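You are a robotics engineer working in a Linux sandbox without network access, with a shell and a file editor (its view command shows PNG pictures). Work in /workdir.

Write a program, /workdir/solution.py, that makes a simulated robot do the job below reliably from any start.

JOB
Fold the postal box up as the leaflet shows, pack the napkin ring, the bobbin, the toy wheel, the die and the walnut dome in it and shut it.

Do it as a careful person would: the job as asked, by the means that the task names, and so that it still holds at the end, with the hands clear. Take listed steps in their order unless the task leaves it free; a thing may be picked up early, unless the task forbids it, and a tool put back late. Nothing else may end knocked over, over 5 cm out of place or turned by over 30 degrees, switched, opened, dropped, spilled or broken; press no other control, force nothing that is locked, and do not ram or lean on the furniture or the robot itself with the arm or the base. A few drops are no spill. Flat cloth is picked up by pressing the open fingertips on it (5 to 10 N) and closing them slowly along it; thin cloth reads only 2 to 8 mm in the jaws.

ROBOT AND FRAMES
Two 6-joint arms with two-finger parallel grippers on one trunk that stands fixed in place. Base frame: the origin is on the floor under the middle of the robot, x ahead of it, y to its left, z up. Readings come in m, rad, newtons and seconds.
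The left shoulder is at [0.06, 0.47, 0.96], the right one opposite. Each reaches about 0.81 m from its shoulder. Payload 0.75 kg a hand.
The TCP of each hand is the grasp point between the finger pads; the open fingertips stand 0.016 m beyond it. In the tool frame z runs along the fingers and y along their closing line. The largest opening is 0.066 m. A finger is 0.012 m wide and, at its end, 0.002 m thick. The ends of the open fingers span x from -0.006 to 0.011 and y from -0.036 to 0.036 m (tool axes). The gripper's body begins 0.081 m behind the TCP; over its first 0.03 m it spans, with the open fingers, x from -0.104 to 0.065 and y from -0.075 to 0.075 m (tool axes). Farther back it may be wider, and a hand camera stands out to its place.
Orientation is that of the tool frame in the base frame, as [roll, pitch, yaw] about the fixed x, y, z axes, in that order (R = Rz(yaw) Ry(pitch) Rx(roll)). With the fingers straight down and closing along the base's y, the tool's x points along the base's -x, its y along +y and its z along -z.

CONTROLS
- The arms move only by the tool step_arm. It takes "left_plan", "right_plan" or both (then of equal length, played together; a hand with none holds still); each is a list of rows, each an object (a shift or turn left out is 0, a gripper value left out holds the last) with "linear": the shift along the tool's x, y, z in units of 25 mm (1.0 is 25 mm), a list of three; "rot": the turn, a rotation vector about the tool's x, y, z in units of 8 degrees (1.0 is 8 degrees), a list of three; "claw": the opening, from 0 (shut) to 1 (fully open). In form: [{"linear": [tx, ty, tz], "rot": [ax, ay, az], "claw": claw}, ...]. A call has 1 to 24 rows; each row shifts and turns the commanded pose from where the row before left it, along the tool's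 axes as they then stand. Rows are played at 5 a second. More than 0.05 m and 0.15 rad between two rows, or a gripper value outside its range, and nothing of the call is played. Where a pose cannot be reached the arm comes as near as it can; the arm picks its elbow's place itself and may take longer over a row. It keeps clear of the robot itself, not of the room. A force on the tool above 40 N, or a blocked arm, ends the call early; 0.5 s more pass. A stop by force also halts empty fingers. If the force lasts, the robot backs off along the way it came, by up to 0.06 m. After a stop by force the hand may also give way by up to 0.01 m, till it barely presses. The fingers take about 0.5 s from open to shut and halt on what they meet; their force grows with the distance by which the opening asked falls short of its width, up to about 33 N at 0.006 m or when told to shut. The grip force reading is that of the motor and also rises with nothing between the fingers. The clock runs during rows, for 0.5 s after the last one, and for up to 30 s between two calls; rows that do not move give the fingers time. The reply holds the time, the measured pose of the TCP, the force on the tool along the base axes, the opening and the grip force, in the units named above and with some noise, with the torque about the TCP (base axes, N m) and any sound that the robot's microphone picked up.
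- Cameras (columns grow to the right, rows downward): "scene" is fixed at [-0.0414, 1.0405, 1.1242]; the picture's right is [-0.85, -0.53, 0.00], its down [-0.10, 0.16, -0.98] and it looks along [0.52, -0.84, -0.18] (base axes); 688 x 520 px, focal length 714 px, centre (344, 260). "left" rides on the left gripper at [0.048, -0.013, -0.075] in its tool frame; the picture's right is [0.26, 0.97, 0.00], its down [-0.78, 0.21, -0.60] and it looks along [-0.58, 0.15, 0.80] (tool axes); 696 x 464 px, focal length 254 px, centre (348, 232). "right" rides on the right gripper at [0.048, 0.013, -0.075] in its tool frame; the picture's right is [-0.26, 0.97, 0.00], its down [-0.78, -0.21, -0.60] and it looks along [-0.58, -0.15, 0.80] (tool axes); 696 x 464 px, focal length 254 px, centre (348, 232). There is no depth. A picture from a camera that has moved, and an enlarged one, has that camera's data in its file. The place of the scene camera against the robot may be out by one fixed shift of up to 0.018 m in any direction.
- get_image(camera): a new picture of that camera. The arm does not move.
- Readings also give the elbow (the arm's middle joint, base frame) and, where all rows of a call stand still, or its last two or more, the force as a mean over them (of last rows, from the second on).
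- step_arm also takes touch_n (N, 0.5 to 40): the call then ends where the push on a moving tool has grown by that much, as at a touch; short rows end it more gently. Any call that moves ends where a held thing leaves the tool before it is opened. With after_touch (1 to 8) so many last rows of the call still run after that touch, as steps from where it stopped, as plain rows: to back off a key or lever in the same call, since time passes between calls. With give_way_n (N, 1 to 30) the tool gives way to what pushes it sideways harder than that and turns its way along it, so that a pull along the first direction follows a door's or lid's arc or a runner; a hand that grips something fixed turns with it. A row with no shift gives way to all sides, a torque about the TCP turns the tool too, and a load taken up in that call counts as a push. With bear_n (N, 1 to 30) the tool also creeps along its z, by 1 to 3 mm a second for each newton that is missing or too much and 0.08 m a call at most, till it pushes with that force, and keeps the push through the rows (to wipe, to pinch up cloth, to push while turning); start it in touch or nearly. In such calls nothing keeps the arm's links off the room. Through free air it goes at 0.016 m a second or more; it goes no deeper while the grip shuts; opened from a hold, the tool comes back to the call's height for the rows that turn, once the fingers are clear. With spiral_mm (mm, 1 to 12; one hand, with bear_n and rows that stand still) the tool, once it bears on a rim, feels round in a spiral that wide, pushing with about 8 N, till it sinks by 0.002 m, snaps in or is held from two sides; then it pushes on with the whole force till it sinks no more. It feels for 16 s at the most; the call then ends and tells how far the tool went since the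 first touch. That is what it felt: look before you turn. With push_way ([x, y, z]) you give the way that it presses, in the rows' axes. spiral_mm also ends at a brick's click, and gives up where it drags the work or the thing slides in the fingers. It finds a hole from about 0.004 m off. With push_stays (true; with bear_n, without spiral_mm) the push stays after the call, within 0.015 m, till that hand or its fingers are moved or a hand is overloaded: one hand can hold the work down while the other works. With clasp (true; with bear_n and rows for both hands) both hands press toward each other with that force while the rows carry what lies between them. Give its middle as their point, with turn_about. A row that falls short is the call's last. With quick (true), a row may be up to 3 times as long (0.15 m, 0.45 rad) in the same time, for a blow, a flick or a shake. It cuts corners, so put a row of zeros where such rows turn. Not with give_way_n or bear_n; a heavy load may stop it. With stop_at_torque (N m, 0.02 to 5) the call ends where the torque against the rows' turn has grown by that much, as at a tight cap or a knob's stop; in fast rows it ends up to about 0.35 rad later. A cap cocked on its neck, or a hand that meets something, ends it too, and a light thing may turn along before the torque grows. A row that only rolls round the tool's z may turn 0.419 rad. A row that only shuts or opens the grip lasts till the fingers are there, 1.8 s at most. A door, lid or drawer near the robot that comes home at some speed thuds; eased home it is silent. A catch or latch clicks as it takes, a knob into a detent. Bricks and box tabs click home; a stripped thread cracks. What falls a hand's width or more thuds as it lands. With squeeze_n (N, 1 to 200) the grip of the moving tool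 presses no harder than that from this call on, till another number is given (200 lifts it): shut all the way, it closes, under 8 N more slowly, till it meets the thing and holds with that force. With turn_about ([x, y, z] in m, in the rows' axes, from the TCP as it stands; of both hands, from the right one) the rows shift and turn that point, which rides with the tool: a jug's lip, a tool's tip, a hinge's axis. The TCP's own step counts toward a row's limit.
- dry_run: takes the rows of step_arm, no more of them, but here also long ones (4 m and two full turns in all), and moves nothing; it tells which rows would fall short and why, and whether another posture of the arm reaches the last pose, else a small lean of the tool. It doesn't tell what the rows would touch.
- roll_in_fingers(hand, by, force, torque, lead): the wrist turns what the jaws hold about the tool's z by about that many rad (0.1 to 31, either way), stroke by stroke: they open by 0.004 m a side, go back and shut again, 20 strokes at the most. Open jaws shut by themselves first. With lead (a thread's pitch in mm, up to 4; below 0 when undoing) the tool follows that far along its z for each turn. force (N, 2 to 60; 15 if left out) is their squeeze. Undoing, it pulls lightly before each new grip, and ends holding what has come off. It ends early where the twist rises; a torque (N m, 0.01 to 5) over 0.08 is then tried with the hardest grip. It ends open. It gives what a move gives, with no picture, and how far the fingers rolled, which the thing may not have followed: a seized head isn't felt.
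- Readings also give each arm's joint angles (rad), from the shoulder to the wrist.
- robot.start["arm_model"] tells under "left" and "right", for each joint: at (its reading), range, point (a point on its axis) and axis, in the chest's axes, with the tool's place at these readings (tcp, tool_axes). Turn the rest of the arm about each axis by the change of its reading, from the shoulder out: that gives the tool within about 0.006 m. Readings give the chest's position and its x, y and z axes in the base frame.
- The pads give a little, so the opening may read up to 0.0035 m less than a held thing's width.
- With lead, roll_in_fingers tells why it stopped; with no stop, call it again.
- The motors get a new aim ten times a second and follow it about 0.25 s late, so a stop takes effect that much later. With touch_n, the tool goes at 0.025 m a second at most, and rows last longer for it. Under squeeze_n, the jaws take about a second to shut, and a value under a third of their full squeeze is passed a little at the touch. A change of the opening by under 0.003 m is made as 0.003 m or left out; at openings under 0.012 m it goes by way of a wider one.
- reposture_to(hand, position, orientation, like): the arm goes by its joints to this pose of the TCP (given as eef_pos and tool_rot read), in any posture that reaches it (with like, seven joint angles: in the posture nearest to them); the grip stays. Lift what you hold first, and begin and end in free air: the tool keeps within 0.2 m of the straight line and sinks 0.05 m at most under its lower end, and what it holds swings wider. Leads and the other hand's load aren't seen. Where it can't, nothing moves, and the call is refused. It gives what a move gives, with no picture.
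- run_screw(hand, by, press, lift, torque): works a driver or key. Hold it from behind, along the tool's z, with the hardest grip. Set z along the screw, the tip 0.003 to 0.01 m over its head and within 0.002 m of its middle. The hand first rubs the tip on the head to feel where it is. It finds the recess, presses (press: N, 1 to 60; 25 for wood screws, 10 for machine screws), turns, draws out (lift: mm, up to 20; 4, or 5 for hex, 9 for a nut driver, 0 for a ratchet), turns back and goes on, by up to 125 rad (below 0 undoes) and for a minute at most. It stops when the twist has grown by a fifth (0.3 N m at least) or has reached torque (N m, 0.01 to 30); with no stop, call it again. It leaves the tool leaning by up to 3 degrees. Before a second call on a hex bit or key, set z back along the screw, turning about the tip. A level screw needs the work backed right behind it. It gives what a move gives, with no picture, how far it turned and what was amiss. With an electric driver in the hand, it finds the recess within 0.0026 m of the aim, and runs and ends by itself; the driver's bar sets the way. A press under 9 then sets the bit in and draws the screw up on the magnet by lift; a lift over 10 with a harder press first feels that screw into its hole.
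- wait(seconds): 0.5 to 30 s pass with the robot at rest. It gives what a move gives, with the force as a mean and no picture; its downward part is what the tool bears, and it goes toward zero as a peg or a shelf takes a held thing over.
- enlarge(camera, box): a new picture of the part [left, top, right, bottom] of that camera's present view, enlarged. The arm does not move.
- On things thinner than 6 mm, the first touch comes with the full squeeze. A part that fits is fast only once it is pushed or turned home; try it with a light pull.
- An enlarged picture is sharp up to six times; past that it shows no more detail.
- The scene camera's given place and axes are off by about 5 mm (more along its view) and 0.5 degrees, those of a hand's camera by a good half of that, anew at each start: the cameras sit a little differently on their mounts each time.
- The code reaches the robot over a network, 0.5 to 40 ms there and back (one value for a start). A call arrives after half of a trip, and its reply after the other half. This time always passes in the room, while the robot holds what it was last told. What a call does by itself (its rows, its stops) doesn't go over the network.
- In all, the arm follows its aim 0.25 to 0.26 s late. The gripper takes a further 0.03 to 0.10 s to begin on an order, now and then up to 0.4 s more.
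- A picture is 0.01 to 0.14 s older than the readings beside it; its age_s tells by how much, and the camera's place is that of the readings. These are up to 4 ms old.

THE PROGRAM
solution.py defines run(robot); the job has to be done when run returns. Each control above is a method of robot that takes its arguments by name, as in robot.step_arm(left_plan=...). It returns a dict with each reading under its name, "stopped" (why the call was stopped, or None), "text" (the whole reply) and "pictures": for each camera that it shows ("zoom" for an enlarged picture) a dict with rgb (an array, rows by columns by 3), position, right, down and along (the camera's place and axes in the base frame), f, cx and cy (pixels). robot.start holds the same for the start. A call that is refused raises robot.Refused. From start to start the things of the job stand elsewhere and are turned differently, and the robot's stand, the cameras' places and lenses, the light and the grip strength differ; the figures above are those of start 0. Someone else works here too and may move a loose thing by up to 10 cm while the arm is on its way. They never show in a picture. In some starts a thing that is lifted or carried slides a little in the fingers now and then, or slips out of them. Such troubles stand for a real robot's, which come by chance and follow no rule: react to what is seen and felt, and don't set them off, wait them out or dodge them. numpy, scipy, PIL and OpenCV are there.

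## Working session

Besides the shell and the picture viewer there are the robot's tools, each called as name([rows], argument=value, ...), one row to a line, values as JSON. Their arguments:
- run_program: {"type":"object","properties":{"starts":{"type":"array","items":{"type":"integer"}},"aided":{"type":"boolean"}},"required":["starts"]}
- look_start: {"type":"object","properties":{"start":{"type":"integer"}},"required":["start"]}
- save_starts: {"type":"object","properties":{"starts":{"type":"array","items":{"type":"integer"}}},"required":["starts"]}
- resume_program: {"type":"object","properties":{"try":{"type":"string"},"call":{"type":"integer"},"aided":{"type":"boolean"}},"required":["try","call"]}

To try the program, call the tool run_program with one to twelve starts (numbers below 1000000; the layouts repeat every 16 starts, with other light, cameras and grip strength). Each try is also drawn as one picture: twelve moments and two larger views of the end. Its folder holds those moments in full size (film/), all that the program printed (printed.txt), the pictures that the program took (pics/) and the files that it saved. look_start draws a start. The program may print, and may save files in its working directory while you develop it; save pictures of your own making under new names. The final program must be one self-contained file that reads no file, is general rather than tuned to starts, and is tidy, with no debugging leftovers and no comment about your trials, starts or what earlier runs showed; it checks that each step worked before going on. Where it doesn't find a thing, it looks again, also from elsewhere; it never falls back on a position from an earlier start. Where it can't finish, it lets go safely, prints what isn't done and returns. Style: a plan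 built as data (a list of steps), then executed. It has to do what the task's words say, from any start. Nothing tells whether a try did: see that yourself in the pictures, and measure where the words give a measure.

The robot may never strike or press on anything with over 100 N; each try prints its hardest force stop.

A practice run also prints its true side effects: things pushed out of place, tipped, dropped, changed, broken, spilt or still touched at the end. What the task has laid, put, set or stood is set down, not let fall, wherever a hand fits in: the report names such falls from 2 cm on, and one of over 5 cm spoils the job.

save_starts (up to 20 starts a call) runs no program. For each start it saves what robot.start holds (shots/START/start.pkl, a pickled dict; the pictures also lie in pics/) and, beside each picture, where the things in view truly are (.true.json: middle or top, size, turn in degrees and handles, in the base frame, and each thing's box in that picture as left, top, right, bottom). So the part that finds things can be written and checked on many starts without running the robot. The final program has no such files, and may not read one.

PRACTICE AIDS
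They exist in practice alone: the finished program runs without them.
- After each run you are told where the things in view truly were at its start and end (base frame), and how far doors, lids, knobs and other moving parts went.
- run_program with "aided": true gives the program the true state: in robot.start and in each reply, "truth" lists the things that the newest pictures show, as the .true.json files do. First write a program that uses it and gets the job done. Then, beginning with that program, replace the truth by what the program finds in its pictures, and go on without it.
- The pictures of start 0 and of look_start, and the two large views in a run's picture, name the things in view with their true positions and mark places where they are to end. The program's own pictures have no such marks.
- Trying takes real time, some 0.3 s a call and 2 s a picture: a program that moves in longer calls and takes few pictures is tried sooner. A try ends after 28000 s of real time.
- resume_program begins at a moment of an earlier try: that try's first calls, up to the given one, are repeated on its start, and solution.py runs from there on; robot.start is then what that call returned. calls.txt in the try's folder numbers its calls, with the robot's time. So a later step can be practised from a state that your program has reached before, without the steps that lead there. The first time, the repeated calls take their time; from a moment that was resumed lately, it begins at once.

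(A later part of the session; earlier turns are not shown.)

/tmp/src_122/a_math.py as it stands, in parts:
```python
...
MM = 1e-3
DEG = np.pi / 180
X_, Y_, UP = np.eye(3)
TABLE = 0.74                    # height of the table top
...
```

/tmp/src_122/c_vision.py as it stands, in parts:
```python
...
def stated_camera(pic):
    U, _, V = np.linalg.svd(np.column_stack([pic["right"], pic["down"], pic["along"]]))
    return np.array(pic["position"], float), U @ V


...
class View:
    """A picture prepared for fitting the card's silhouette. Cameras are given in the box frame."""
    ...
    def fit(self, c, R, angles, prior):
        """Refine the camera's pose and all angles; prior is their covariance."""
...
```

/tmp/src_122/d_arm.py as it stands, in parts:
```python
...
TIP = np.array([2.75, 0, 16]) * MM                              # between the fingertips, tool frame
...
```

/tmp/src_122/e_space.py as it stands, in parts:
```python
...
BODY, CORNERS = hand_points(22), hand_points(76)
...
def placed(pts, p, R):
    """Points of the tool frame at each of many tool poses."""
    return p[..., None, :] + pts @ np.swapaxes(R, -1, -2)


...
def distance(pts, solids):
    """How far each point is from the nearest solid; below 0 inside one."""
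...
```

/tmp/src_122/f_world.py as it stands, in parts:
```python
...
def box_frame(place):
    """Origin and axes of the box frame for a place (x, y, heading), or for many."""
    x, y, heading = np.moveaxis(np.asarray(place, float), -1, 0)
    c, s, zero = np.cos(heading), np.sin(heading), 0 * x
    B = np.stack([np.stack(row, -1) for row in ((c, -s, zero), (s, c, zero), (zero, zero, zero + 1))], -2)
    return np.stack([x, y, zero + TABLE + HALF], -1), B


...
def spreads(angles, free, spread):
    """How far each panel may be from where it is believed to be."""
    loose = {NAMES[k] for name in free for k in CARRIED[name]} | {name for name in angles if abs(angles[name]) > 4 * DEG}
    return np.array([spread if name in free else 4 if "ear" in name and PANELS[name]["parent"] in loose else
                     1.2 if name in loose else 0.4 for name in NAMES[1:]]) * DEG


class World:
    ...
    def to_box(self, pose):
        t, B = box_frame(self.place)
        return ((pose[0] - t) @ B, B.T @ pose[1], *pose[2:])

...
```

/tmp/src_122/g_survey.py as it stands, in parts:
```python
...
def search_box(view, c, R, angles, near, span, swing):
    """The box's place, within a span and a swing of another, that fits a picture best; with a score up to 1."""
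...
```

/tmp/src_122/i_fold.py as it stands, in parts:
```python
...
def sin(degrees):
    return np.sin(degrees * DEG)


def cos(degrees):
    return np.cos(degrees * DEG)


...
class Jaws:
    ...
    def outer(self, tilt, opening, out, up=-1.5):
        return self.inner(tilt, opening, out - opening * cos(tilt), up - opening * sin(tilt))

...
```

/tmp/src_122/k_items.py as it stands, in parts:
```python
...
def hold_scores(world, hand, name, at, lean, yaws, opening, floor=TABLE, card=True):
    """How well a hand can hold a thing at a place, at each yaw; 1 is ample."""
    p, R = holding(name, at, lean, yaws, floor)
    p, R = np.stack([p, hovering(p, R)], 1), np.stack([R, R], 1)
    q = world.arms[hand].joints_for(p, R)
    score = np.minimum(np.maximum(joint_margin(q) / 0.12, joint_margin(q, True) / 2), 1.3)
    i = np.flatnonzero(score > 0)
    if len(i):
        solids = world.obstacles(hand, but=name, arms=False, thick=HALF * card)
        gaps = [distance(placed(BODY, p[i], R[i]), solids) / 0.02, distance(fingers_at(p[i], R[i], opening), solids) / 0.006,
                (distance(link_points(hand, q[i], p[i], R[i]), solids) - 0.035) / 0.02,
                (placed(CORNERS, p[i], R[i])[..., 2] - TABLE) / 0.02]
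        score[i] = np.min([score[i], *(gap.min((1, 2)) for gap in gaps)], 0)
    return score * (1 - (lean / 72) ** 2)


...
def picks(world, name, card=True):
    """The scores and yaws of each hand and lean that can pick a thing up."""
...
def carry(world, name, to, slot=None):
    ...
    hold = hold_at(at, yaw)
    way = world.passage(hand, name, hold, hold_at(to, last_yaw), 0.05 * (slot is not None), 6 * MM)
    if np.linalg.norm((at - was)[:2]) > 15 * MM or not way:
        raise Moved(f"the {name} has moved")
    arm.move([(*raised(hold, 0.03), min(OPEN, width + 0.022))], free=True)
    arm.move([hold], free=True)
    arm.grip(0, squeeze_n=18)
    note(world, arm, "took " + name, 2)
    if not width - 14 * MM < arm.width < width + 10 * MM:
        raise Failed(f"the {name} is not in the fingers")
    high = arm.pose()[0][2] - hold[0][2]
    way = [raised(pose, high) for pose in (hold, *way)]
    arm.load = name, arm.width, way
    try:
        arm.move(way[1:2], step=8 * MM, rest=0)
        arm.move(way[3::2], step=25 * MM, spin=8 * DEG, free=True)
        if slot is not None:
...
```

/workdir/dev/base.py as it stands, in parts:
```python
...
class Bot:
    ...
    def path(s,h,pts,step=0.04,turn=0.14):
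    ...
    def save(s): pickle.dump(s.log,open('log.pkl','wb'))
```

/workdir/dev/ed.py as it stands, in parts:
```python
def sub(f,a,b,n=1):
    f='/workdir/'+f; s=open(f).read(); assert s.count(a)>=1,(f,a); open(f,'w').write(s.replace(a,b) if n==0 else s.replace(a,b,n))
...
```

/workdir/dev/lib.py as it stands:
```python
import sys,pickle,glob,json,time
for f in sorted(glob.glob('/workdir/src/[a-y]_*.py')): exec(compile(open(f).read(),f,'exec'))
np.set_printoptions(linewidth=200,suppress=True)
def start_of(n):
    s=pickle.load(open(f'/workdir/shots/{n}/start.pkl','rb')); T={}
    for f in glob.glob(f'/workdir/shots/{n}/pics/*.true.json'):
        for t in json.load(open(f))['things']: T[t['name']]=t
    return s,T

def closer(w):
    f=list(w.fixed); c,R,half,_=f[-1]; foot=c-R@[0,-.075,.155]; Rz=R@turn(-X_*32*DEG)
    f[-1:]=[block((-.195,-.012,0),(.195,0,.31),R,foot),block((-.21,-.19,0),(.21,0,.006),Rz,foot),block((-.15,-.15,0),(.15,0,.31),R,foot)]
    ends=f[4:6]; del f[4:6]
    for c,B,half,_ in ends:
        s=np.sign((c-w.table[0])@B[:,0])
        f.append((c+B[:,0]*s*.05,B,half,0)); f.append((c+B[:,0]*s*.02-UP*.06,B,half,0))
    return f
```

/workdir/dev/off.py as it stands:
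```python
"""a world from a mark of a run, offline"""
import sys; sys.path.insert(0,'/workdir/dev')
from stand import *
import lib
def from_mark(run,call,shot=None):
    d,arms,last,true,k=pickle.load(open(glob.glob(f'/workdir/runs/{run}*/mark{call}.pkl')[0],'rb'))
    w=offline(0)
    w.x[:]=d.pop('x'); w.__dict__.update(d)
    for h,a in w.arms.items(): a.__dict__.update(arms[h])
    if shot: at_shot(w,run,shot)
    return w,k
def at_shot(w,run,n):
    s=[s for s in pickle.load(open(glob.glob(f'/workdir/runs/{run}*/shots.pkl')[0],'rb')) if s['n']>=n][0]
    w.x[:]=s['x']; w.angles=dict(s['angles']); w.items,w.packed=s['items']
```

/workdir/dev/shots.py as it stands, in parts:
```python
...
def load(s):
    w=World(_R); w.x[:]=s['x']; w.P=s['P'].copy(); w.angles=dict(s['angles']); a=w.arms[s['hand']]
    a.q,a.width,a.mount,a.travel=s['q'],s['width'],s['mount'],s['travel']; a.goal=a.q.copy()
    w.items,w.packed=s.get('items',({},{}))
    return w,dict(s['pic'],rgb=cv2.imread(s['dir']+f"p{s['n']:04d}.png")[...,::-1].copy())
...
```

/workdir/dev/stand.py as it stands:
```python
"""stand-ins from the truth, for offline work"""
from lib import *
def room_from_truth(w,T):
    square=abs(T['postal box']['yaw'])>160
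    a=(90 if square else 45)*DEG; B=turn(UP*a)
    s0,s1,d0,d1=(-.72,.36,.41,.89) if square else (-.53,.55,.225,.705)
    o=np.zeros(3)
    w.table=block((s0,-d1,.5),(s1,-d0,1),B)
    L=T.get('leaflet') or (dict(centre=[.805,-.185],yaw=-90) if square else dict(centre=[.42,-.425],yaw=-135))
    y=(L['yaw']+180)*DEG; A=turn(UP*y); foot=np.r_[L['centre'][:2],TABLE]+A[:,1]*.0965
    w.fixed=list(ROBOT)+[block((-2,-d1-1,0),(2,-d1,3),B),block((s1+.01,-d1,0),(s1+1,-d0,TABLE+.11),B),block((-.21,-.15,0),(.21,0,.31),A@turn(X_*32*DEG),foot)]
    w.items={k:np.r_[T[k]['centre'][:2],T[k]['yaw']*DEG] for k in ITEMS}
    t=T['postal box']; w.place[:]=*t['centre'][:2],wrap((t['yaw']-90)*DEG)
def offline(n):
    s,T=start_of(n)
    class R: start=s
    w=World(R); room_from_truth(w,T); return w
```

View /tmp/m106.png

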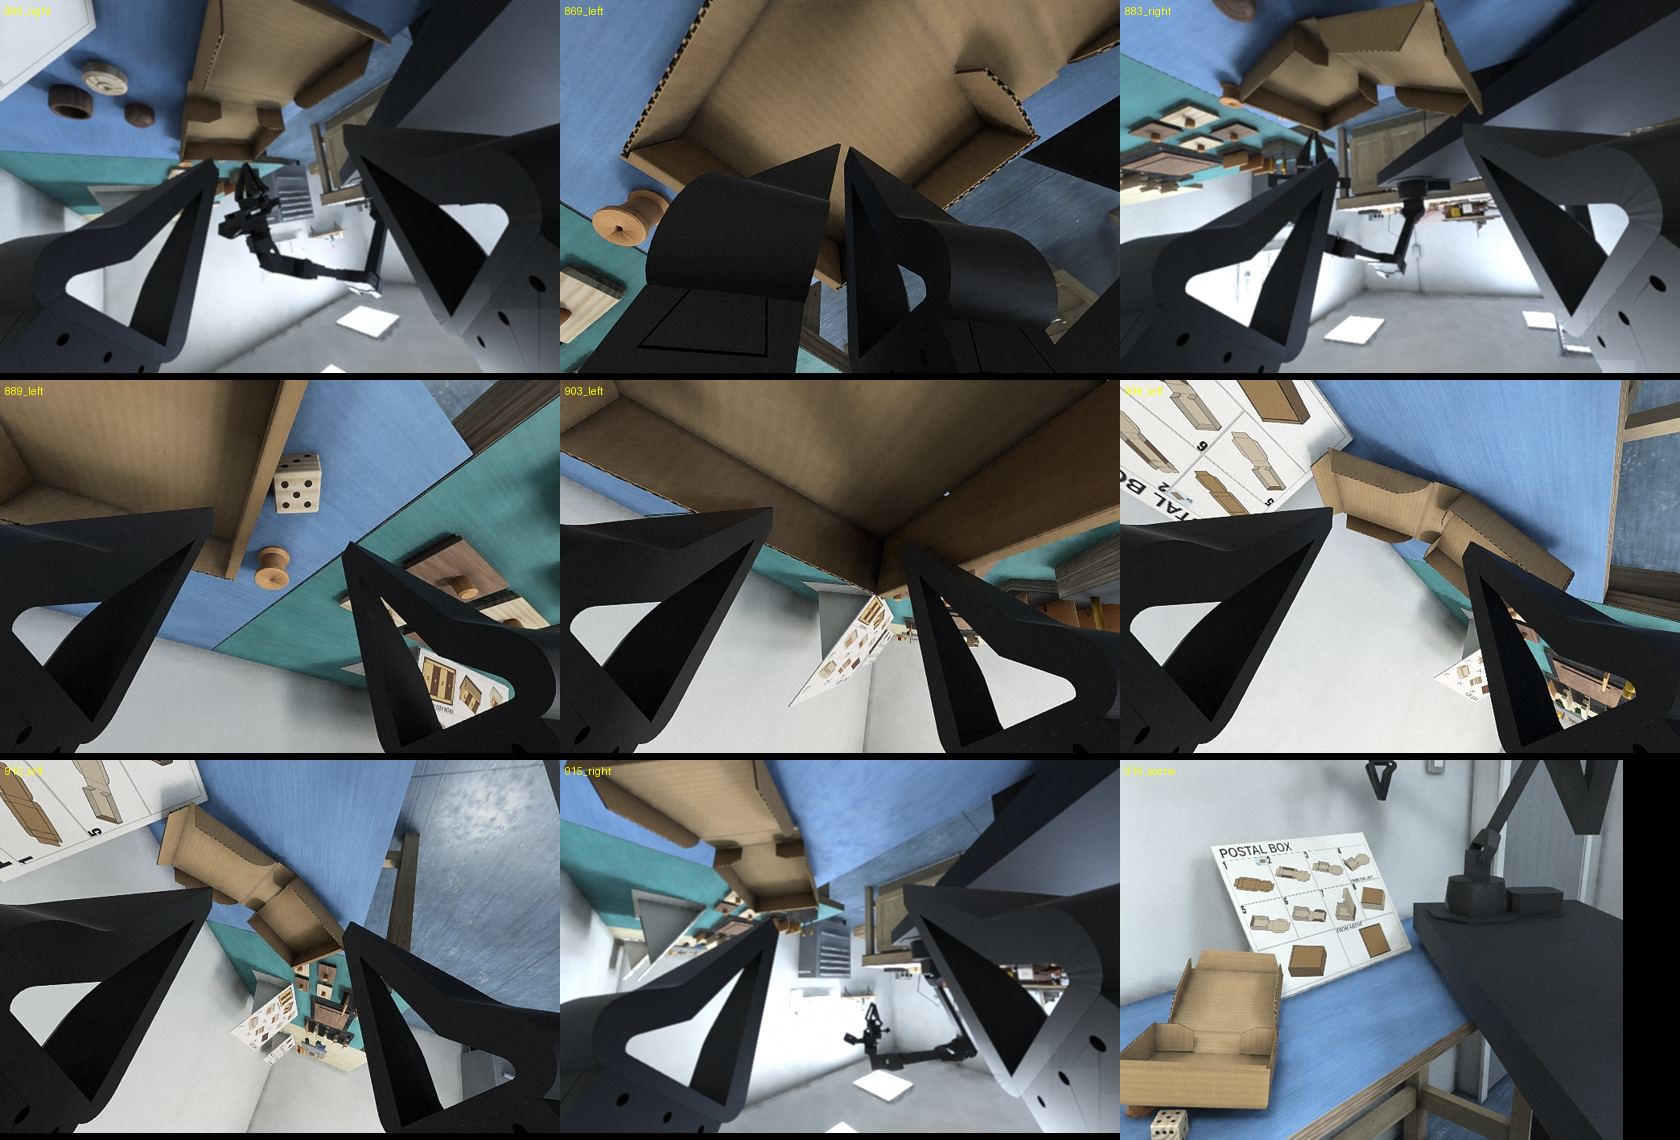

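```bash
cd /workdir && cat src/c_vision.py; sed -n 1,94p src/h_things.py; cat runs/122_start106/pics/889_left.json
```

```text
# ---------------------------------------------------------------- pictures

def nominal_mount(hand):
    """Place and axes (right, down, along) of a hand camera in its tool frame."""
    s = 1 if hand == "right" else -1
    along = unit([-0.5772, -0.1528 * s, 0.8022])
    right = unit([-0.256 * s, 0.9667, 0])
    right = unit(right - along * (right @ along))
    return np.array([48.2, 12.7 * s, -75.0]) * MM, np.column_stack([right, cross(along, right), along])


def stated_camera(pic):
    U, _, V = np.linalg.svd(np.column_stack([pic["right"], pic["down"], pic["along"]]))
    return np.array(pic["position"], float), U @ V


def project(pic, c, R, pts):
    """Pixels and depths of points seen from a camera at c with axes R."""
    Y = (pts - c) @ R
    centre = np.array([pic["cx"], pic["cy"]]) - 0.5
    return centre + pic["f"] * Y[..., :2] / np.maximum(Y[..., 2:], 1e-4), Y[..., 2]


def profiles(image, px, normals, offsets):
    """Image values along short lines across an edge."""
    total = 0
    for side in (-1, 0, 1):
        start = px + side * normals[:, ::-1] * [1, -1]
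        mx, my = [(start[:, j, None] + normals[:, j, None] * offsets).astype("f4") for j in (0, 1)]
        total = total + cv2.remap(image, mx, my, cv2.INTER_CUBIC, borderMode=cv2.BORDER_REPLICATE)
    return total / 3


def image_normals(px, ahead, outside):
    t = ahead - px
    n = (t / np.linalg.norm(t, axis=1)[:, None])[:, ::-1] * [1, -1]
    return n * np.sign(((outside - px) * n).sum(1))[:, None]


def finger_outline(opening):
    """Points on the fingers' silhouette (tool frame), points just ahead of them, and points inside."""
    rows = []
    for s in (1, -1):
        a, a2, b, b2, c = (np.array([x, s * (opening / MM / 2 + y), z]) * MM for x, y, z in (
            (7.6, 2.77, 16), (15.13, 18.76, -21.1), (-2.08, 0.2, 16), (-20.83, 5.36, -36.1), (7.6, 0.2, 16)))
        for p, q, ts in ((a, a2, np.linspace(0.1, 1, 10)), (b, b2, np.linspace(0.1, 1, 10)),
                         (c, b, np.linspace(0.3, 0.7, 4))):
            rows += [(p + (q - p) * t, p + (q - p) * (t + 0.01), (a2 + b2 + b + c) / 4) for t in ts]
    return np.array(rows).transpose(1, 0, 2)


def fit_mount(pic, hand, opening):
    """Where the hand camera really sits, from the fingers in its picture; with the share that fitted."""
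    c0, R0 = nominal_mount(hand)
    pts, ahead, within = finger_outline(opening)
    grey = pic["rgb"].astype("f4").mean(2)

    def pixels(d, p):
        return project(pic, c0 + d[:3] * MM, R0 @ turn(d[3:] * 1e-3), p)[0]

    d = np.zeros(6)
    for reach in (18, 12, 6, 4, 3):
        px = pixels(d, pts)
        n = -image_normals(px, pixels(d, ahead), pixels(d, within))
        offsets = np.arange(-reach - 1, reach + 1.1, 0.25)
        values = profiles(grey, px, n, offsets)
        rise = (values[:, 8:] - values[:, :-8]) * (values[:, :-8] < 75)
        found = rise.max(1) > 20
        edge = px + n * offsets[4:-4][rise.argmax(1)][:, None]
        fit = least_squares(lambda x: np.r_[((pixels(x, pts) - edge) * n).sum(1) * found, x * 0.1], d,
                            loss="soft_l1" if reach > 6 else "cauchy", f_scale=2 if reach > 6 else 0.5)
        d = fit.x
    return (c0 + d[:3] * MM, R0 @ turn(d[3:] * 1e-3)), np.mean(found & (np.abs(fit.fun[:-6]) < 0.5))


def ramp(x, low, high):
    return np.clip((x - low) / (high - low), 0, 1)


def warmth_of(rgb):
    """Red against blue. With the camera's cast taken out the card is near 0.45, grey 0 and the table -0.45."""
    return np.log((rgb[..., 0] + 4) / (rgb[..., 2] + 4))


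def cast_of(pic):
    """The warmth that grey has in a picture: half way between the card's and the table's."""
    rgb = cv2.GaussianBlur(pic["rgb"].astype("f4"), (0, 0), 1)
    counts = np.histogram(warmth_of(rgb)[rgb.mean(2) > 50], 170, (-0.85, 0.85))[0]
    counts = np.convolve(counts, np.hanning(17), "same") + 100
    return np.argmax(counts[15:60] * counts[105:150]) * 0.01 - 0.245


def opened(mask, size):
    return cv2.morphologyEx(mask.astype("u1"), cv2.MORPH_OPEN, np.ones((size, size), "u1"))


def grown(mask, by):
    return cv2.dilate(mask.astype("u1"), cv2.getStructuringElement(cv2.MORPH_ELLIPSE, (2 * by + 1,) * 2))


class View:
    """A picture prepared for fitting the card's silhouette. Cameras are given in the box frame."""

    def __init__(self, pic):
        self.pic, self.size = pic, np.array(pic["rgb"].shape[1::-1])
        rgb = cv2.GaussianBlur(pic["rgb"].astype("f4"), (0, 0), 1)
        self.warmth, self.light = warmth_of(rgb) - np.float32(pic["cast"] if "cast" in pic else cast_of(pic)), rgb.mean(2)
        noise = 6 / np.maximum(self.light, 6)
        warm = ramp(self.warmth - noise, 0.1, 0.22)
        cold = np.maximum(ramp(-self.warmth - noise, 0.04, 0.16), ramp(self.light, 110, 135) * (1 - warm))
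        self.hidden, self.evidence = 0, warm - cold             # 1 for card and wood, -1 for ground, 0 for the robot
        self.hide(grown(opened(warm + cold < 0.4, 5), 3))

    def hide(self, mask):
        self.hidden = np.maximum(self.hidden, mask).astype("f4")
        self.evidence = self.evidence * (1 - self.hidden)
        self.small = cv2.resize(self.evidence, self.size // 2, interpolation=cv2.INTER_AREA)

    def drawn(self, c, R, bodies, scale=1):
        """The silhouette of convex bodies, each given by points, in a picture of so many times the size."""
        mask = np.zeros((self.size[::-1] * scale).astype(int), "u1")
        for pts in bodies:
            depth = (pts - c) @ R[:, 2] - 0.015
            if depth.min() < 0:
                i, j = np.nonzero((depth > 0)[:, None] & (depth < 0))
                pts = np.vstack([pts[depth > 0], pts[i] + (pts[j] - pts[i]) * (depth[i] / (depth[i] - depth[j]))[:, None]])
            if len(pts):
                px = np.clip((project(self.pic, c, R, pts)[0] + 0.5) * scale - 0.5, -2e5, 2e5)
                cv2.fillConvexPoly(mask, cv2.convexHull(np.round(px * 16).astype("i4")), 1, shift=4)
        return mask

    def mask(self, c, R, angles, scale, panels=range(len(NAMES))):
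        """The card's silhouette."""
        frames = list(panel_frames(angles).values())
        return self.drawn(c, R, [PANELS[NAMES[k]]["slab"] @ frames[k][0].T + frames[k][1] for k in panels], scale)

    def rim(self, c, R, angles, i):
        """Edge points on the face that lies outermost in the picture, with their outward normals there."""
        pts, out, face = edge_points(angles, i)
        across = np.cross(np.cross(face, out), pts - c)
        across *= np.sign((across * out).sum(1) + 1e-12)[:, None]
        return pts, face * np.sign((across * face).sum(1))[:, None] * HALF, across

    def outline(self, c, R, angles, clear=1.0, every=1, scale=2):
        """The silhouette's points in sight, free of card for so many pixels: indices, offsets and normals."""
        pts, side, across = self.rim(c, R, angles, slice(None, None, every))
        i = np.tile(np.arange(len(EDGE_AT))[::every], 2)
        pts, side, across = np.r_[pts, pts], np.r_[side, -side], np.r_[across, -across]
        px, depth = project(self.pic, c, R, pts + side)
        n = (across @ R)[:, :2]
        n /= np.linalg.norm(n, axis=1)[:, None] + 1e-12
        k = np.flatnonzero((depth > 0.02) & (px > 4).all(1) & (px < self.size - 5).all(1))
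        k, mask = k[self.hidden[px[k, 1].astype(int), px[k, 0].astype(int)] == 0], self.mask(c, R, angles, scale)
        clear = np.maximum(clear, 5.5 * MM * self.pic["f"] / np.maximum(depth, 0.02))
        for share in (0, 0.35, 0.7, 1):
            at = px[k] + n[k] * np.maximum(clear[k] * share, 1.6 / scale)[:, None]
            x, y = np.clip((at + 0.5) * scale, 0, self.size * scale - 1).astype(int).T
            k = k[mask[y, x] == 0]
        return i[k], side[k], n[k]

    def slopes(self, c, R, angles, free, i, side, n):
        """Silhouette points, their pixels, and how these move outwards with the camera's pose and the free angles."""
        pts, frames = edge_points(angles, i)[0] + side, panel_frames(angles)
        px, depth = project(self.pic, c, R, pts)
        slope = np.c_[n, -(n * ((pts - c) @ R)[:, :2]).sum(1) / depth] * (self.pic["f"] / depth)[:, None] @ R.T
        twist = np.cross(pts, slope)
        columns = [-slope, -np.cross(pts - c, slope)]
        for name in free:
            (E, t), panel = frames[name], PANELS[name]
            at, axis = E @ panel["at"] + t, E @ panel["axis"]
            columns.append(((twist @ axis - slope @ cross(axis, at)) * np.isin(EDGE_PANEL[i], CARRIED[name]))[:, None])
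        return pts, px, np.hstack(columns)

    def doubt(self, c, R, angles, free, screens):
        """How uncertain a picture from there would leave the free angles and the box's place, in degrees and mm."""
        pts, _, J = self.slopes(c, R, angles, free, *self.outline(c, R, angles, 5, 3, 0.5))
        sights = c + (pts - c)[:, None] * np.linspace(0.3, 0.95, 8)[:, None]
        J = J[distance(sights, screens).min(1) > 0.004] * 0.3 * np.r_[[MM] * 3, [DEG] * (3 + len(free))]
        cov = np.linalg.inv(J.T @ J + np.diag(np.r_[8, 8, 2, 0.4, 0.4, 3, [10] * len(free)] ** -2.0))
        lever = np.c_[np.eye(3), skew(c) * DEG / MM]
        return np.sqrt(np.trace(cov[6:, 6:])) + 0.5 * np.sqrt(np.trace(lever @ cov[:6, :6] @ lever.T))

    def cover(self, c, R, angles):
        """How many pixels of the silhouette look like card, and how many like ground."""
        under = self.small[self.mask(c, R, angles, 0.5) > 0]
        return 4 * under[under > 0].sum(), -4 * under[under < 0].sum()

    def scan(self, c, R, angles, names):
        """The angles of these panels at which the card covers most of what looks like card."""
        moving = sorted({k for name in names for k in CARRIED[name]})
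        still = self.mask(c, R, angles, 0.5, [k for k in range(len(NAMES)) if k not in moving])
        gain, believed = self.small * (1 - still), np.array([angles[name] for name in names])

        def score(values):
            mask = self.mask(c, R, {**angles, **dict(zip(names, values))}, 0.5, moving)
            return cv2.mean(gain, mask)[0] * cv2.countNonZero(mask) - 0.8 * np.abs(values - believed).sum() / DEG

        def span(name, step):
            return np.arange(-28 if "ear" in name else 0, 99 if name.endswith(("t wall", "k wall", "lid")) else 127, step) * DEG

        best = max([believed, *np.array(list(product(*(span(name, 5 * len(names) - 1) for name in names))))], key=score)
        for k, name in enumerate(names * (len(names) > 1)):
            best = max([best, *(np.r_[best[:k], a, best[k + 1:]] for a in span(name, 4))], key=score)
        return {**angles, **dict(zip(names, best))}

    def steps(self, px, n, reach):
        """Where, along each normal, the card ends, and how clearly."""
        offsets = np.arange(-reach - 2, reach + 2.1, 0.5)
        values = profiles(self.warmth, px, n, offsets)
        offsets, row = offsets[3:-3], np.arange(len(px))
        drop = (values[:, :-6] - values[:, 6:]) * (values[:, :-6] > 0.1) * (profiles(self.hidden, px, n, offsets) < 0.5)
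        j = (np.minimum(drop, 0.3) * np.exp(-0.5 * (offsets / reach) ** 2)).argmax(1)
        for _ in range(8):
            on, back = (drop[row, np.clip(j + d, 0, len(offsets) - 1)] > drop[row, j] for d in (1, -1))
            j = j + on - (back & ~on)
        near = np.clip(j[:, None] + np.arange(-3, 4), 0, len(offsets) - 1)
        weight = np.maximum(drop[row[:, None], near] - 0.6 * drop[row, j][:, None], 1e-9)
        return (offsets[near] * weight).sum(1) / weight.sum(1), ramp(drop[row, j], 0.1, 0.25)

    def fit(self, c, R, angles, prior):
        """Refine the camera's pose and all angles; prior is their covariance."""
        angles, x, info = dict(angles), np.zeros(len(prior)), np.linalg.inv(prior)
        for reach in (40, 24, 14, 8, 5, 3, 3):
            i, side, n = self.outline(c, R, angles, reach / 3)
            if len(i) < 8:
                return None
            px = self.slopes(c, R, angles, (), i, side, n)[1]
            offsets, trust = self.steps(px, n, reach)
            edge = px + n * offsets[:, None]
            for k in range(4):
                pts, px, J = self.slopes(c, R, angles, NAMES[1:], i, side, n)
                miss, blur = ((edge - px) * n).sum(1), 0.7 + 0.6 * MM * self.pic["f"] / ((pts - c) @ R[:, 2])
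                weight = trust / (1 + (miss / np.maximum(reach / (1 + k), blur)) ** 2) ** 2 / (blur + reach / 4) ** 2
                normal = J.T @ (J * weight[:, None]) + info
                d = np.linalg.solve(normal, J.T @ (weight * miss) - info @ x)
                x, c, R = x + d, c + d[:3], turn(d[3:6]) @ R
                angles = {name: angles[name] + change for name, change in zip(NAMES[1:], d[6:])}
        good = (np.abs(miss) < 1.3 * blur) & (trust > 0.3)
        card, ground = self.cover(c, R, angles)
        sound = good.mean() > 0.8 and ground < 0.06 * card + 200 and angles["back wall"] < 102 * DEG
        return dict(c=c, R=R, angles=angles, x=x, cov=np.linalg.inv(normal), good=good.mean(), count=len(good),
                    cover=card - ground, sound=sound)


# ---------------------------------------------------------------- finding the things

PROFILES = {"napkin ring": [((16, 0), (19, 0), (21, 9), (21, 19), (19, 28), (16, 28))],     # radius and height, mm
            "bobbin": [((17, 0), (17, 3)), ((11, 0), (11, 32)), ((17, 29), (17, 32))],
            "toy wheel": [((20.5, 0), (20.5, 16)), ((8, 0), (8, 20))],
            "die": [((21, 0), (21, 30))],
            "walnut dome": [((20, 0), (20, 12), (16, 21), (10, 28))]}
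LOOKS = {"napkin ring": (-0.6, 0.24, -1.5), "bobbin": (-0.04, 0.57, -0.14), "toy wheel": (0.22, 0.2, -0.1),
         "die": (0.22, 0.16, 0), "walnut dome": (-0.24, 0.3, -0.1)}                         # as Search.looks gives them


def circle(step, start=0.0):
    return np.array([level(start + a * DEG) for a in range(0, 361, step)])


def item_bodies(name, at, floor=TABLE):
    """A thing's convex parts."""
    rim = circle(90, at[2] + np.pi / 4) if name == "die" else circle(20)
    arcs = [rim[k:k + 3] for k in range(0, 18, 2)] if name == "napkin ring" else [rim]
    return [np.vstack([(arc * radius + UP * height) * MM for radius, height in part]) + np.r_[at[:2], floor]
            for part in PROFILES[name] for arc in arcs]


class Search:
    """A hand's picture, prepared for finding the named things on the table or on the card."""

    def __init__(self, world, hand, view, names, q=None):
        arm, self.world, self.view = world.arms[hand], world, view
        self.camera, corners = world.camera(hand, arm.pose(q)), np.array(list(product((-1, 1), repeat=3)))
        solids = world.fixed + world.other_arm(hand) * (q is None)
        known = [np.maximum(c + corners * half @ R.T, (-9, -9, TABLE)) for c, R, half, _ in solids]
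        for name, at in {**world.items, **world.contents()}.items():
            known += item_bodies(name, at) * (name not in names)
        card = view.mask(*world.to_box(self.camera), world.angles, 1)
        known = grown(view.drawn(*self.camera, known), 4) | grown(card, 4) & grown(1 - card, 4)
        known |= grown(finger_mask(view, arm, arm.width if q is None else OPEN), 12)
        known[:8] = known[-8:] = known[:, :8] = known[:, -8:] = 1
        foreign, plain = ramp(view.warmth, -0.3, -0.05), (card > known) & (view.warmth > 0.3)
        if plain.any():
            red = np.log(cv2.GaussianBlur(view.pic["rgb"].astype("f4"), (0, 0), 1.5) + 4) @ np.float32([1, -1.6, 0.6])
            red, pale = red - np.median(red[plain]), np.percentile(view.warmth[plain], 30) - view.warmth
            glow = ramp(view.light / np.median(view.light[plain]), 1.1, 1.3) * ramp(-pale, 0.08, 0.14)
            foreign = np.where(card, np.max([ramp(red, 0.04, 0.08), ramp(pale, 0.05, 0.11), glow], 0), foreign)
        self.evidence = (2 * foreign - 1) * (1 - known)

    def window(self, name, at):
        """The part of the picture round a thing, with the thing's silhouette and a band round it."""
        mask = self.view.drawn(*self.camera, item_bodies(name, at))
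        x, y, width, height = cv2.boundingRect(mask)
        band = max(2, (width + height) // 18)
        part = np.s_[max(y - band, 0):y + height + band, max(x - band, 0):x + width + band]
        return part, mask[part] > 0, grown(mask[part], band) > mask[part]

    def score(self, name, at):
        part, mask, band = self.window(name, at)
        return (self.evidence[part][mask].sum() - self.evidence[part][band].sum()) / max(mask.sum() + band.sum(), 60)

    def fit(self, name, at, steps=(6, 3, 1.5, 0.7)):
        """The place near another where a thing's silhouette fits best, and how well (up to 1)."""
        turns = np.arange(0, 90 if name == "die" else 1, 15) * DEG
        best = max((self.score(name, np.r_[at[:2], yaw]), *at[:2], yaw) for yaw in turns)
        moves = np.diag([MM, MM, 2.5 * DEG])[:2 + (name == "die")]
        for step in steps:
            for _ in range(4):
                best, last = max(best, *((self.score(name, to), *to) for to in best[1:] + step * np.r_[moves, -moves])), best
                if best == last:
                    break
        return best[0], np.array(best[1:])

    def gone(self, name, at):
        """Whether the picture shows bare ground where a thing should be."""
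        part, mask, _ = self.window(name, at)
        shown = np.count_nonzero(self.evidence[part][mask])
        return shown > 2000 and self.evidence[part][mask].sum() < -0.8 * shown

    def looks(self, name, at):
        """A thing's brightness against the table's, its warmth, and the brightness of its top's middle against the rest."""
        part, mask, band = self.window(name, at)
        light, warmth, known = np.log(self.view.light[part] + 4), self.view.warmth[part], self.evidence[part] != 0
        top = self.view.drawn(*self.camera, [np.r_[at[:2], TABLE + ITEMS[name][1] * MM] + 8 * MM * circle(60)])[part] > 0
        own = np.percentile(light[mask & known], 75)
        return own - np.percentile(light[band], 80), np.median(warmth[mask & known]), np.median(light[top]) - own if top.any() else 0

    def judge(self, names, near):
        """For each name: how badly it suits the blob at a place, how well its silhouette fits, and where."""
        fits = [(name, *self.fit(name, near, (6, 3, 1.5))) for name in names]
        unlike = [np.subtract(self.looks(name, at), LOOKS[name]) ** 2 @ (12, 70, 4) if score > 0.3 else 9 for name, score, at in fits]
        return [(25 * (1 - score) + min(cost, 9), score, at) for cost, (_, score, at) in zip(unlike, fits)]

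    def sightings(self, names):
        """What is made of each blob."""
        plane = on_table(self.view, self.camera[0] - UP * 0.014, self.camera[1], self.evidence)[0]
{"position": [0.4587, 0.1401, 0.8955], "right": [0.1698, 0.9843, -0.0494], "down": [0.6488, -0.0739, 0.7574], "along": [0.7418, -0.1606, -0.6511], "f": 254.3, "cx": 348.0, "cy": 232.0, "age_s": 0.108}
```

```bash
cd /workdir && cat src/g_survey.py | sed -n 1,70p; cat > /tmp/f106.py <<'E'
import sys,json; sys.path.insert(0,'/workdir/dev')
from off import *
from PIL import Image
np.set_printoptions(linewidth=200,suppress=True,precision=3)
w,k=from_mark('121_start92',899)
ang=dict(w.angles)
for n in ['869_left','883_right','889_left','903_left','910_left']:
    pic=json.load(open(f'runs/122_start106/pics/{n}.json')); pic['rgb']=np.array(Image.open(f'runs/122_start106/pics/{n}.png').convert('RGB'))
    a=dict(ang); a['back wall']=(15 if n[:3]=='869' else 28)*DEG
    v=View(pic); c,R=stated_camera(pic)
    s,place=search_box(v,c,R,a,np.array([0.48,0.03,60*DEG]),0.14,45)
    w.place[:]=place
    f=v.fit(*w.to_box((c,R)),a,np.diag(np.r_[[0.012]*3,[4*DEG]*3,spreads(a,('back wall',),8)])**2)
    print(n,round(s,2),place[:2],round(place[2]/DEG), f and (round(f['good'],2),f['count'],f['sound'],f['x'][:3]*1e3,f['x'][3:6]/DEG))
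E
python /tmp/f106.py
```

```text
# ---------------------------------------------------------------- finding the box and the table

CELL = 4 * MM
SHAPE = 100                                                     # half the side of a shape's mask, cells
GRID = np.stack([*np.meshgrid(np.arange(-0.1, 1.1, CELL), np.arange(-0.9, 0.9, CELL), indexing="ij")], -1)
GRID = np.dstack([GRID, np.full(GRID.shape[:2], TABLE)])


def on_table(view, c, R, image):
    """An image as it lies on the table's plane, and which cells of it the picture shows."""
    px, depth = project(view.pic, c, R, GRID)
    mx, my = px.astype("f4").transpose(2, 0, 1)
    hidden = cv2.remap(view.hidden, mx, my, cv2.INTER_NEAREST, borderValue=1)
    mx[depth < 0.02] = -9
    return cv2.remap(image, mx, my, cv2.INTER_LINEAR), (hidden == 0) & (depth > 0.02)


def best_spot(evidence, shapes, allowed):
    """The best (score, cell, key) at which a shape covers evidence and has none round it. Shapes are masks by key."""
    rows, columns = (np.flatnonzero(allowed.any(k)) for k in (1, 0))
    window, best = np.s_[rows[0]:rows[-1] + 1, columns[0]:columns[-1] + 1], (-1, None, None)
    padded = cv2.copyMakeBorder(evidence.astype("f4"), *[SHAPE] * 4, cv2.BORDER_CONSTANT)
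    padded = padded[rows[0]:rows[-1] + 1 + 2 * SHAPE, columns[0]:columns[-1] + 1 + 2 * SHAPE]
    for key, mask in shapes:
        ring = grown(mask, 5) - mask
        pattern = (mask / max(mask.sum(), 1) - ring / max(ring.sum(), 1)).astype("f4") / 2
        score = np.where(allowed[window], cv2.matchTemplate(padded, pattern, cv2.TM_CCORR), -1)
        if score.max() > best[0]:
            best = score.max(), GRID[window].reshape(-1, 3)[score.argmax(), :2], key
    return best


def shape(polygons):
    mask = np.zeros((2 * SHAPE + 1,) * 2, "u1")
    for pts in polygons:
        cv2.fillPoly(mask, [np.round((pts[:, 1::-1] / CELL + SHAPE) * 8).astype("i4")], 1, shift=3)
    return mask


def search_box(view, c, R, angles, near, span, swing):
    """The box's place, within a span and a swing of another, that fits a picture best; with a score up to 1."""
    def shadow(heading):
        t, B = box_frame([*near[:2], heading])
        pts = [(PANELS[name]["poly"] @ E[:, :2].T + at) @ B.T + t for name, (E, at) in frames.items()]
        return heading, shape(c - t + (p - c) * ((c[2] - TABLE) / np.maximum(c[2] - p[:, 2:], 0.02)) for p in pts)

    frames, step = panel_frames(angles), 3 if swing < 90 else 6
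    headings = near[2] + np.arange(-swing, swing + 1, step) * DEG
    allowed = np.linalg.norm(GRID[..., :2] - near[:2], axis=2) <= span
    score, at, heading = best_spot(on_table(view, c, R, view.evidence)[0], map(shadow, headings), allowed)
    return score, np.r_[at, heading]


def finger_mask(view, arm, opening):
    """Where a hand's fingers are in its picture."""
    pts = fingers_at(np.zeros(3), np.eye(3), opening)
    return view.drawn(*arm.mount, np.split(pts, 2))


def overlook(world, hand, pts, worth, reach, lowest=0.0):
    """Go where a hand's camera shows the most of these points of the table. Gives the view and how well each shows."""
    arm, best = world.arms[hand], (0, None, None)
    screens = ROBOT + world.obstacles(hand)[len(world.fixed):]
    near = world.vantages(hand, worth @ pts / worth.sum(), reach, (0, 15, 30, 45), lowest)
    for pose, far in near[::len(near) // 150 + 1]:
        c, R = world.camera(hand, pose)
        px, depth = project(arm.view.pic, c, R, pts)
        x, y = np.clip(px, 0, arm.view.size - 1).astype(int).T
869_left 0.2 [0.468 0.024] 48 (np.float64(1.0), 88, np.True_, array([ 5.079,  2.127, -4.737]), array([ 0.57 , -0.031, -5.551]))
883_right 0.44 [0.476 0.04 ] 39 (np.float64(0.39), 350, np.False_, array([-3.038, 20.42 ,  6.52 ]), array([ 0.204,  7.546, -7.653]))
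889_left 0.27 [0.56  0.056] 90 (np.float64(0.22), 81, np.False_, array([ 7.512, -4.678,  6.674]), array([-3.331,  0.478,  8.003]))
903_left 0.0 [ 0.42  -0.084] 96 None
910_left 0.52 [0.56  0.064] 87 (np.float64(0.81), 387, np.True_, array([ 28.17 , -31.804,   8.573]), array([ 4.034,  3.738, -1.404]))
```

```bash
cd /workdir && grep -h " took " runs/11[5-9]_*/out.txt runs/12[01]_*/out.txt | sed -E 's/.* took ([a-z ]+):.* w ([0-9.]+)\/.*/\1 \2/' | awk '{n=$NF; $NF=""; k=$0; c[k]++; v[k]=v[k]" "int(n+0.5)} END{for(k in c){print k, c[k]; print v[k] | "tr \" \" \"\\n\" | sort -n | uniq -c | tr \"\\n\" \";\" | tr -s \" \"; echo"; close("tr \" \" \"\\n\" | sort -n | uniq -c | tr \"\\n\" \";\" | tr -s \" \"; echo")}}'
cat > /tmp/t106.py <<'E'
import sys,json,time; sys.path.insert(0,'/workdir/dev')
from off import *
np.set_printoptions(linewidth=200,suppress=True,precision=3)
w,k=from_mark('121_start92',899)
w.packed={}; w.place[:]=(0.465,0.02,53*DEG); w.x[:36]=0
for gap in (0,3,6,10,14,20):
    t,B=box_frame(w.place)
    at=t+B@np.array([87.5+15+gap,25,0])*MM
    w.items={'die':np.r_[at[:2],53*DEG]}
    f=picks(w,'die'); b=sorted(((round(float(s.max()),2),key,round(float((y[s.argmax()]-53*DEG)/DEG))) for key,(s,y) in f.items()),reverse=True)[:3]
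    across=max([float(s[np.abs(np.cos(y-53*DEG))>0.7].max()) for s,y in f.values()],default=-1)
    print(gap,b,'best across the wall',round(across,2))
E
python /tmp/t106.py
```

```text
walnut dome  82
 1 ; 35 38; 47 39;
bobbin  133
 1 ; 2 0; 7 30; 26 31; 41 32; 57 33;
napkin ring  141
 1 ; 62 40; 79 41;
die  100
 1 ; 99 29; 1 30;
toy wheel  145
 1 ; 3 0; 40 39; 102 40;
0 [(1.0, ('left', -24), 270), (0.6, ('left', -12), 270), (0.43, ('left', 0), 90)] best across the wall 0.3
3 [(1.09, ('left', -12), 270), (0.87, ('left', -24), 270), (0.43, ('left', 0), 90)] best across the wall -0.02
6 [(1.26, ('left', -12), 270), (0.74, ('left', -24), 270), (0.69, ('left', 0), 270)] best across the wall -0.02
10 [(1.26, ('left', -12), 270), (0.95, ('left', 0), 270), (0.56, ('left', -24), 270)] best across the wall -0.01
14 [(1.3, ('left', 0), 270), (1.26, ('left', -12), 90), (0.46, ('left', 12), 270)] best across the wall -0.01
20 [(1.3, ('left', 0), 270), (1.26, ('left', -12), 90), (1.08, ('left', 12), 270)] best across the wall 0.01
```

```bash
cd /workdir && cat > /tmp/e3.py <<'E'
import sys; sys.path.insert(0,'/workdir/dev')
from ed import *
sub('src/k_items.py','''                (placed(CORNERS, p[i], R[i])[..., 2] - TABLE) / 0.02]''','''                (placed(CORNERS, p[i], R[i])[..., 2] - TABLE) / 0.02,
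                distance(placed(TIP + np.outer(np.linspace(-0.5, 0.5, 33), Y_ * opening), p[i], R[i]), solids) / 0.004]''')
sub('src/k_items.py','width - 14 * MM < arm.width < width + 10 * MM','width - 14 * MM < arm.width < width + 2 * MM')
sub('src/k_items.py','''"""How well a hand can hold a thing at a place, at each yaw; 1 is ample."""''','''"""How well a hand can hold a thing at a place, at each yaw, with nothing else between its fingers; 1 is ample."""''')
E
python /tmp/e3.py; cat > /tmp/t106.py <<'E'
import sys,json,time; sys.path.insert(0,'/workdir/dev')
from off import *
np.set_printoptions(linewidth=200,suppress=True,precision=3)
w,k=from_mark('121_start92',899)
w.packed={}; w.place[:]=(0.465,0.02,53*DEG); w.x[:36]=0
for askew in (0,25,45):
  for gap in (0,3,6,10,14,20):
    t,B=box_frame(w.place)
    at=t+B@np.array([87.5+15*(cos(askew)+sin(askew))+gap,25,0])*MM
    w.items={'die':np.r_[at[:2],(53+askew)*DEG]}
    f=picks(w,'die'); b=sorted(((round(float(s.max()),2),key,round(float((y[s.argmax()]-53*DEG)/DEG))) for key,(s,y) in f.items()),reverse=True)[:3]
    across=max([float(s[np.abs(np.cos(y-53*DEG))>0.7].max()) for s,y in f.values()],default=-1)
    print(askew,gap,b,'best across the wall',round(across,2))
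E
python /tmp/t106.py
```

```text
0 0 [(1.0, ('left', -24), 270), (0.6, ('left', -12), 270), (0.43, ('left', 0), 90)] best across the wall -0.01
0 3 [(1.09, ('left', -12), 270), (0.87, ('left', -24), 270), (0.43, ('left', 0), 90)] best across the wall -0.02
0 6 [(1.26, ('left', -12), 270), (0.74, ('left', -24), 270), (0.69, ('left', 0), 270)] best across the wall -0.02
0 10 [(1.26, ('left', -12), 270), (0.95, ('left', 0), 270), (0.56, ('left', -24), 270)] best across the wall -0.01
0 14 [(1.3, ('left', 0), 270), (1.26, ('left', -12), 90), (0.46, ('left', 12), 270)] best across the wall -0.01
0 20 [(1.3, ('left', 0), 270), (1.26, ('left', -12), 90), (1.08, ('left', 12), 270)] best across the wall 0.01
25 0 [(0.54, ('left', -24), 279), (0.4, ('left', -12), 271), (0.28, ('left', -34), 287)] best across the wall -0.01
25 3 [(0.68, ('left', -24), 287), (0.58, ('left', -12), 279), (0.38, ('left', -34), 295)] best across the wall -0.01
25 6 [(0.88, ('left', -12), 279), (0.55, ('left', -24), 287), (0.34, ('left', 0), 107)] best across the wall -0.01
25 10 [(1.01, ('left', -12), 287), (0.6, ('left', -24), 295), (0.56, ('left', 0), 279)] best across the wall 0.02
25 14 [(1.04, ('left', -12), 287), (0.85, ('left', 0), 279), (0.57, ('left', -24), 303)] best across the wall 0.06
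25 20 [(1.18, ('left', 0), 287), (1.09, ('left', -12), 303), (0.75, ('left', 12), 279)] best across the wall 0.18
45 0 [(0.11, ('left', -34), 291), (0.08, ('left', -24), 291)] best across the wall -0.05
45 3 [(0.25, ('left', -34), 299), (0.19, ('left', -24), 291)] best across the wall -0.06
45 6 [(0.23, ('left', -34), 299), (0.22, ('left', -24), 299), (0.07, ('left', -12), 249)] best across the wall 0.01
45 10 [(0.47, ('left', -24), 299), (0.28, ('left', -12), 291), (0.22, ('left', -34), 315)] best across the wall 0.22
45 14 [(0.53, ('left', -12), 299), (0.48, ('left', -24), 307), (0.38, ('left', 24), 135)] best across the wall 0.38
45 20 [(0.97, ('left', -12), 307), (0.49, ('left', 12), 143), (0.48, ('left', 0), 241)] best across the wall 0.5
```

```bash
cd /workdir && cat > dev/ends.py <<'E'
import sys,glob
from PIL import Image, ImageDraw
runs=sorted(glob.glob(f'/workdir/runs/{sys.argv[1]}_start*'),key=lambda r:int(r.split('start')[-1]))
im=Image.new('RGB',(4*460,3*380))
for k,r in enumerate(runs):
    f=sorted(glob.glob(r+'/film/*.png'))[-1]
    p=Image.open(f).convert('RGB'); W,H=p.size
    p=p.crop((0,int(H*0.4),int(W*0.55),H)).resize((460,380),Image.LANCZOS)
    ImageDraw.Draw(p).text((5,5),r.split('/')[-1],fill=(255,0,0)); im.paste(p,(k%4*460,k//4*380))
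im.save('/tmp/ends.png')
E
python dev/ends.py 122
```

```text
(no output)
```

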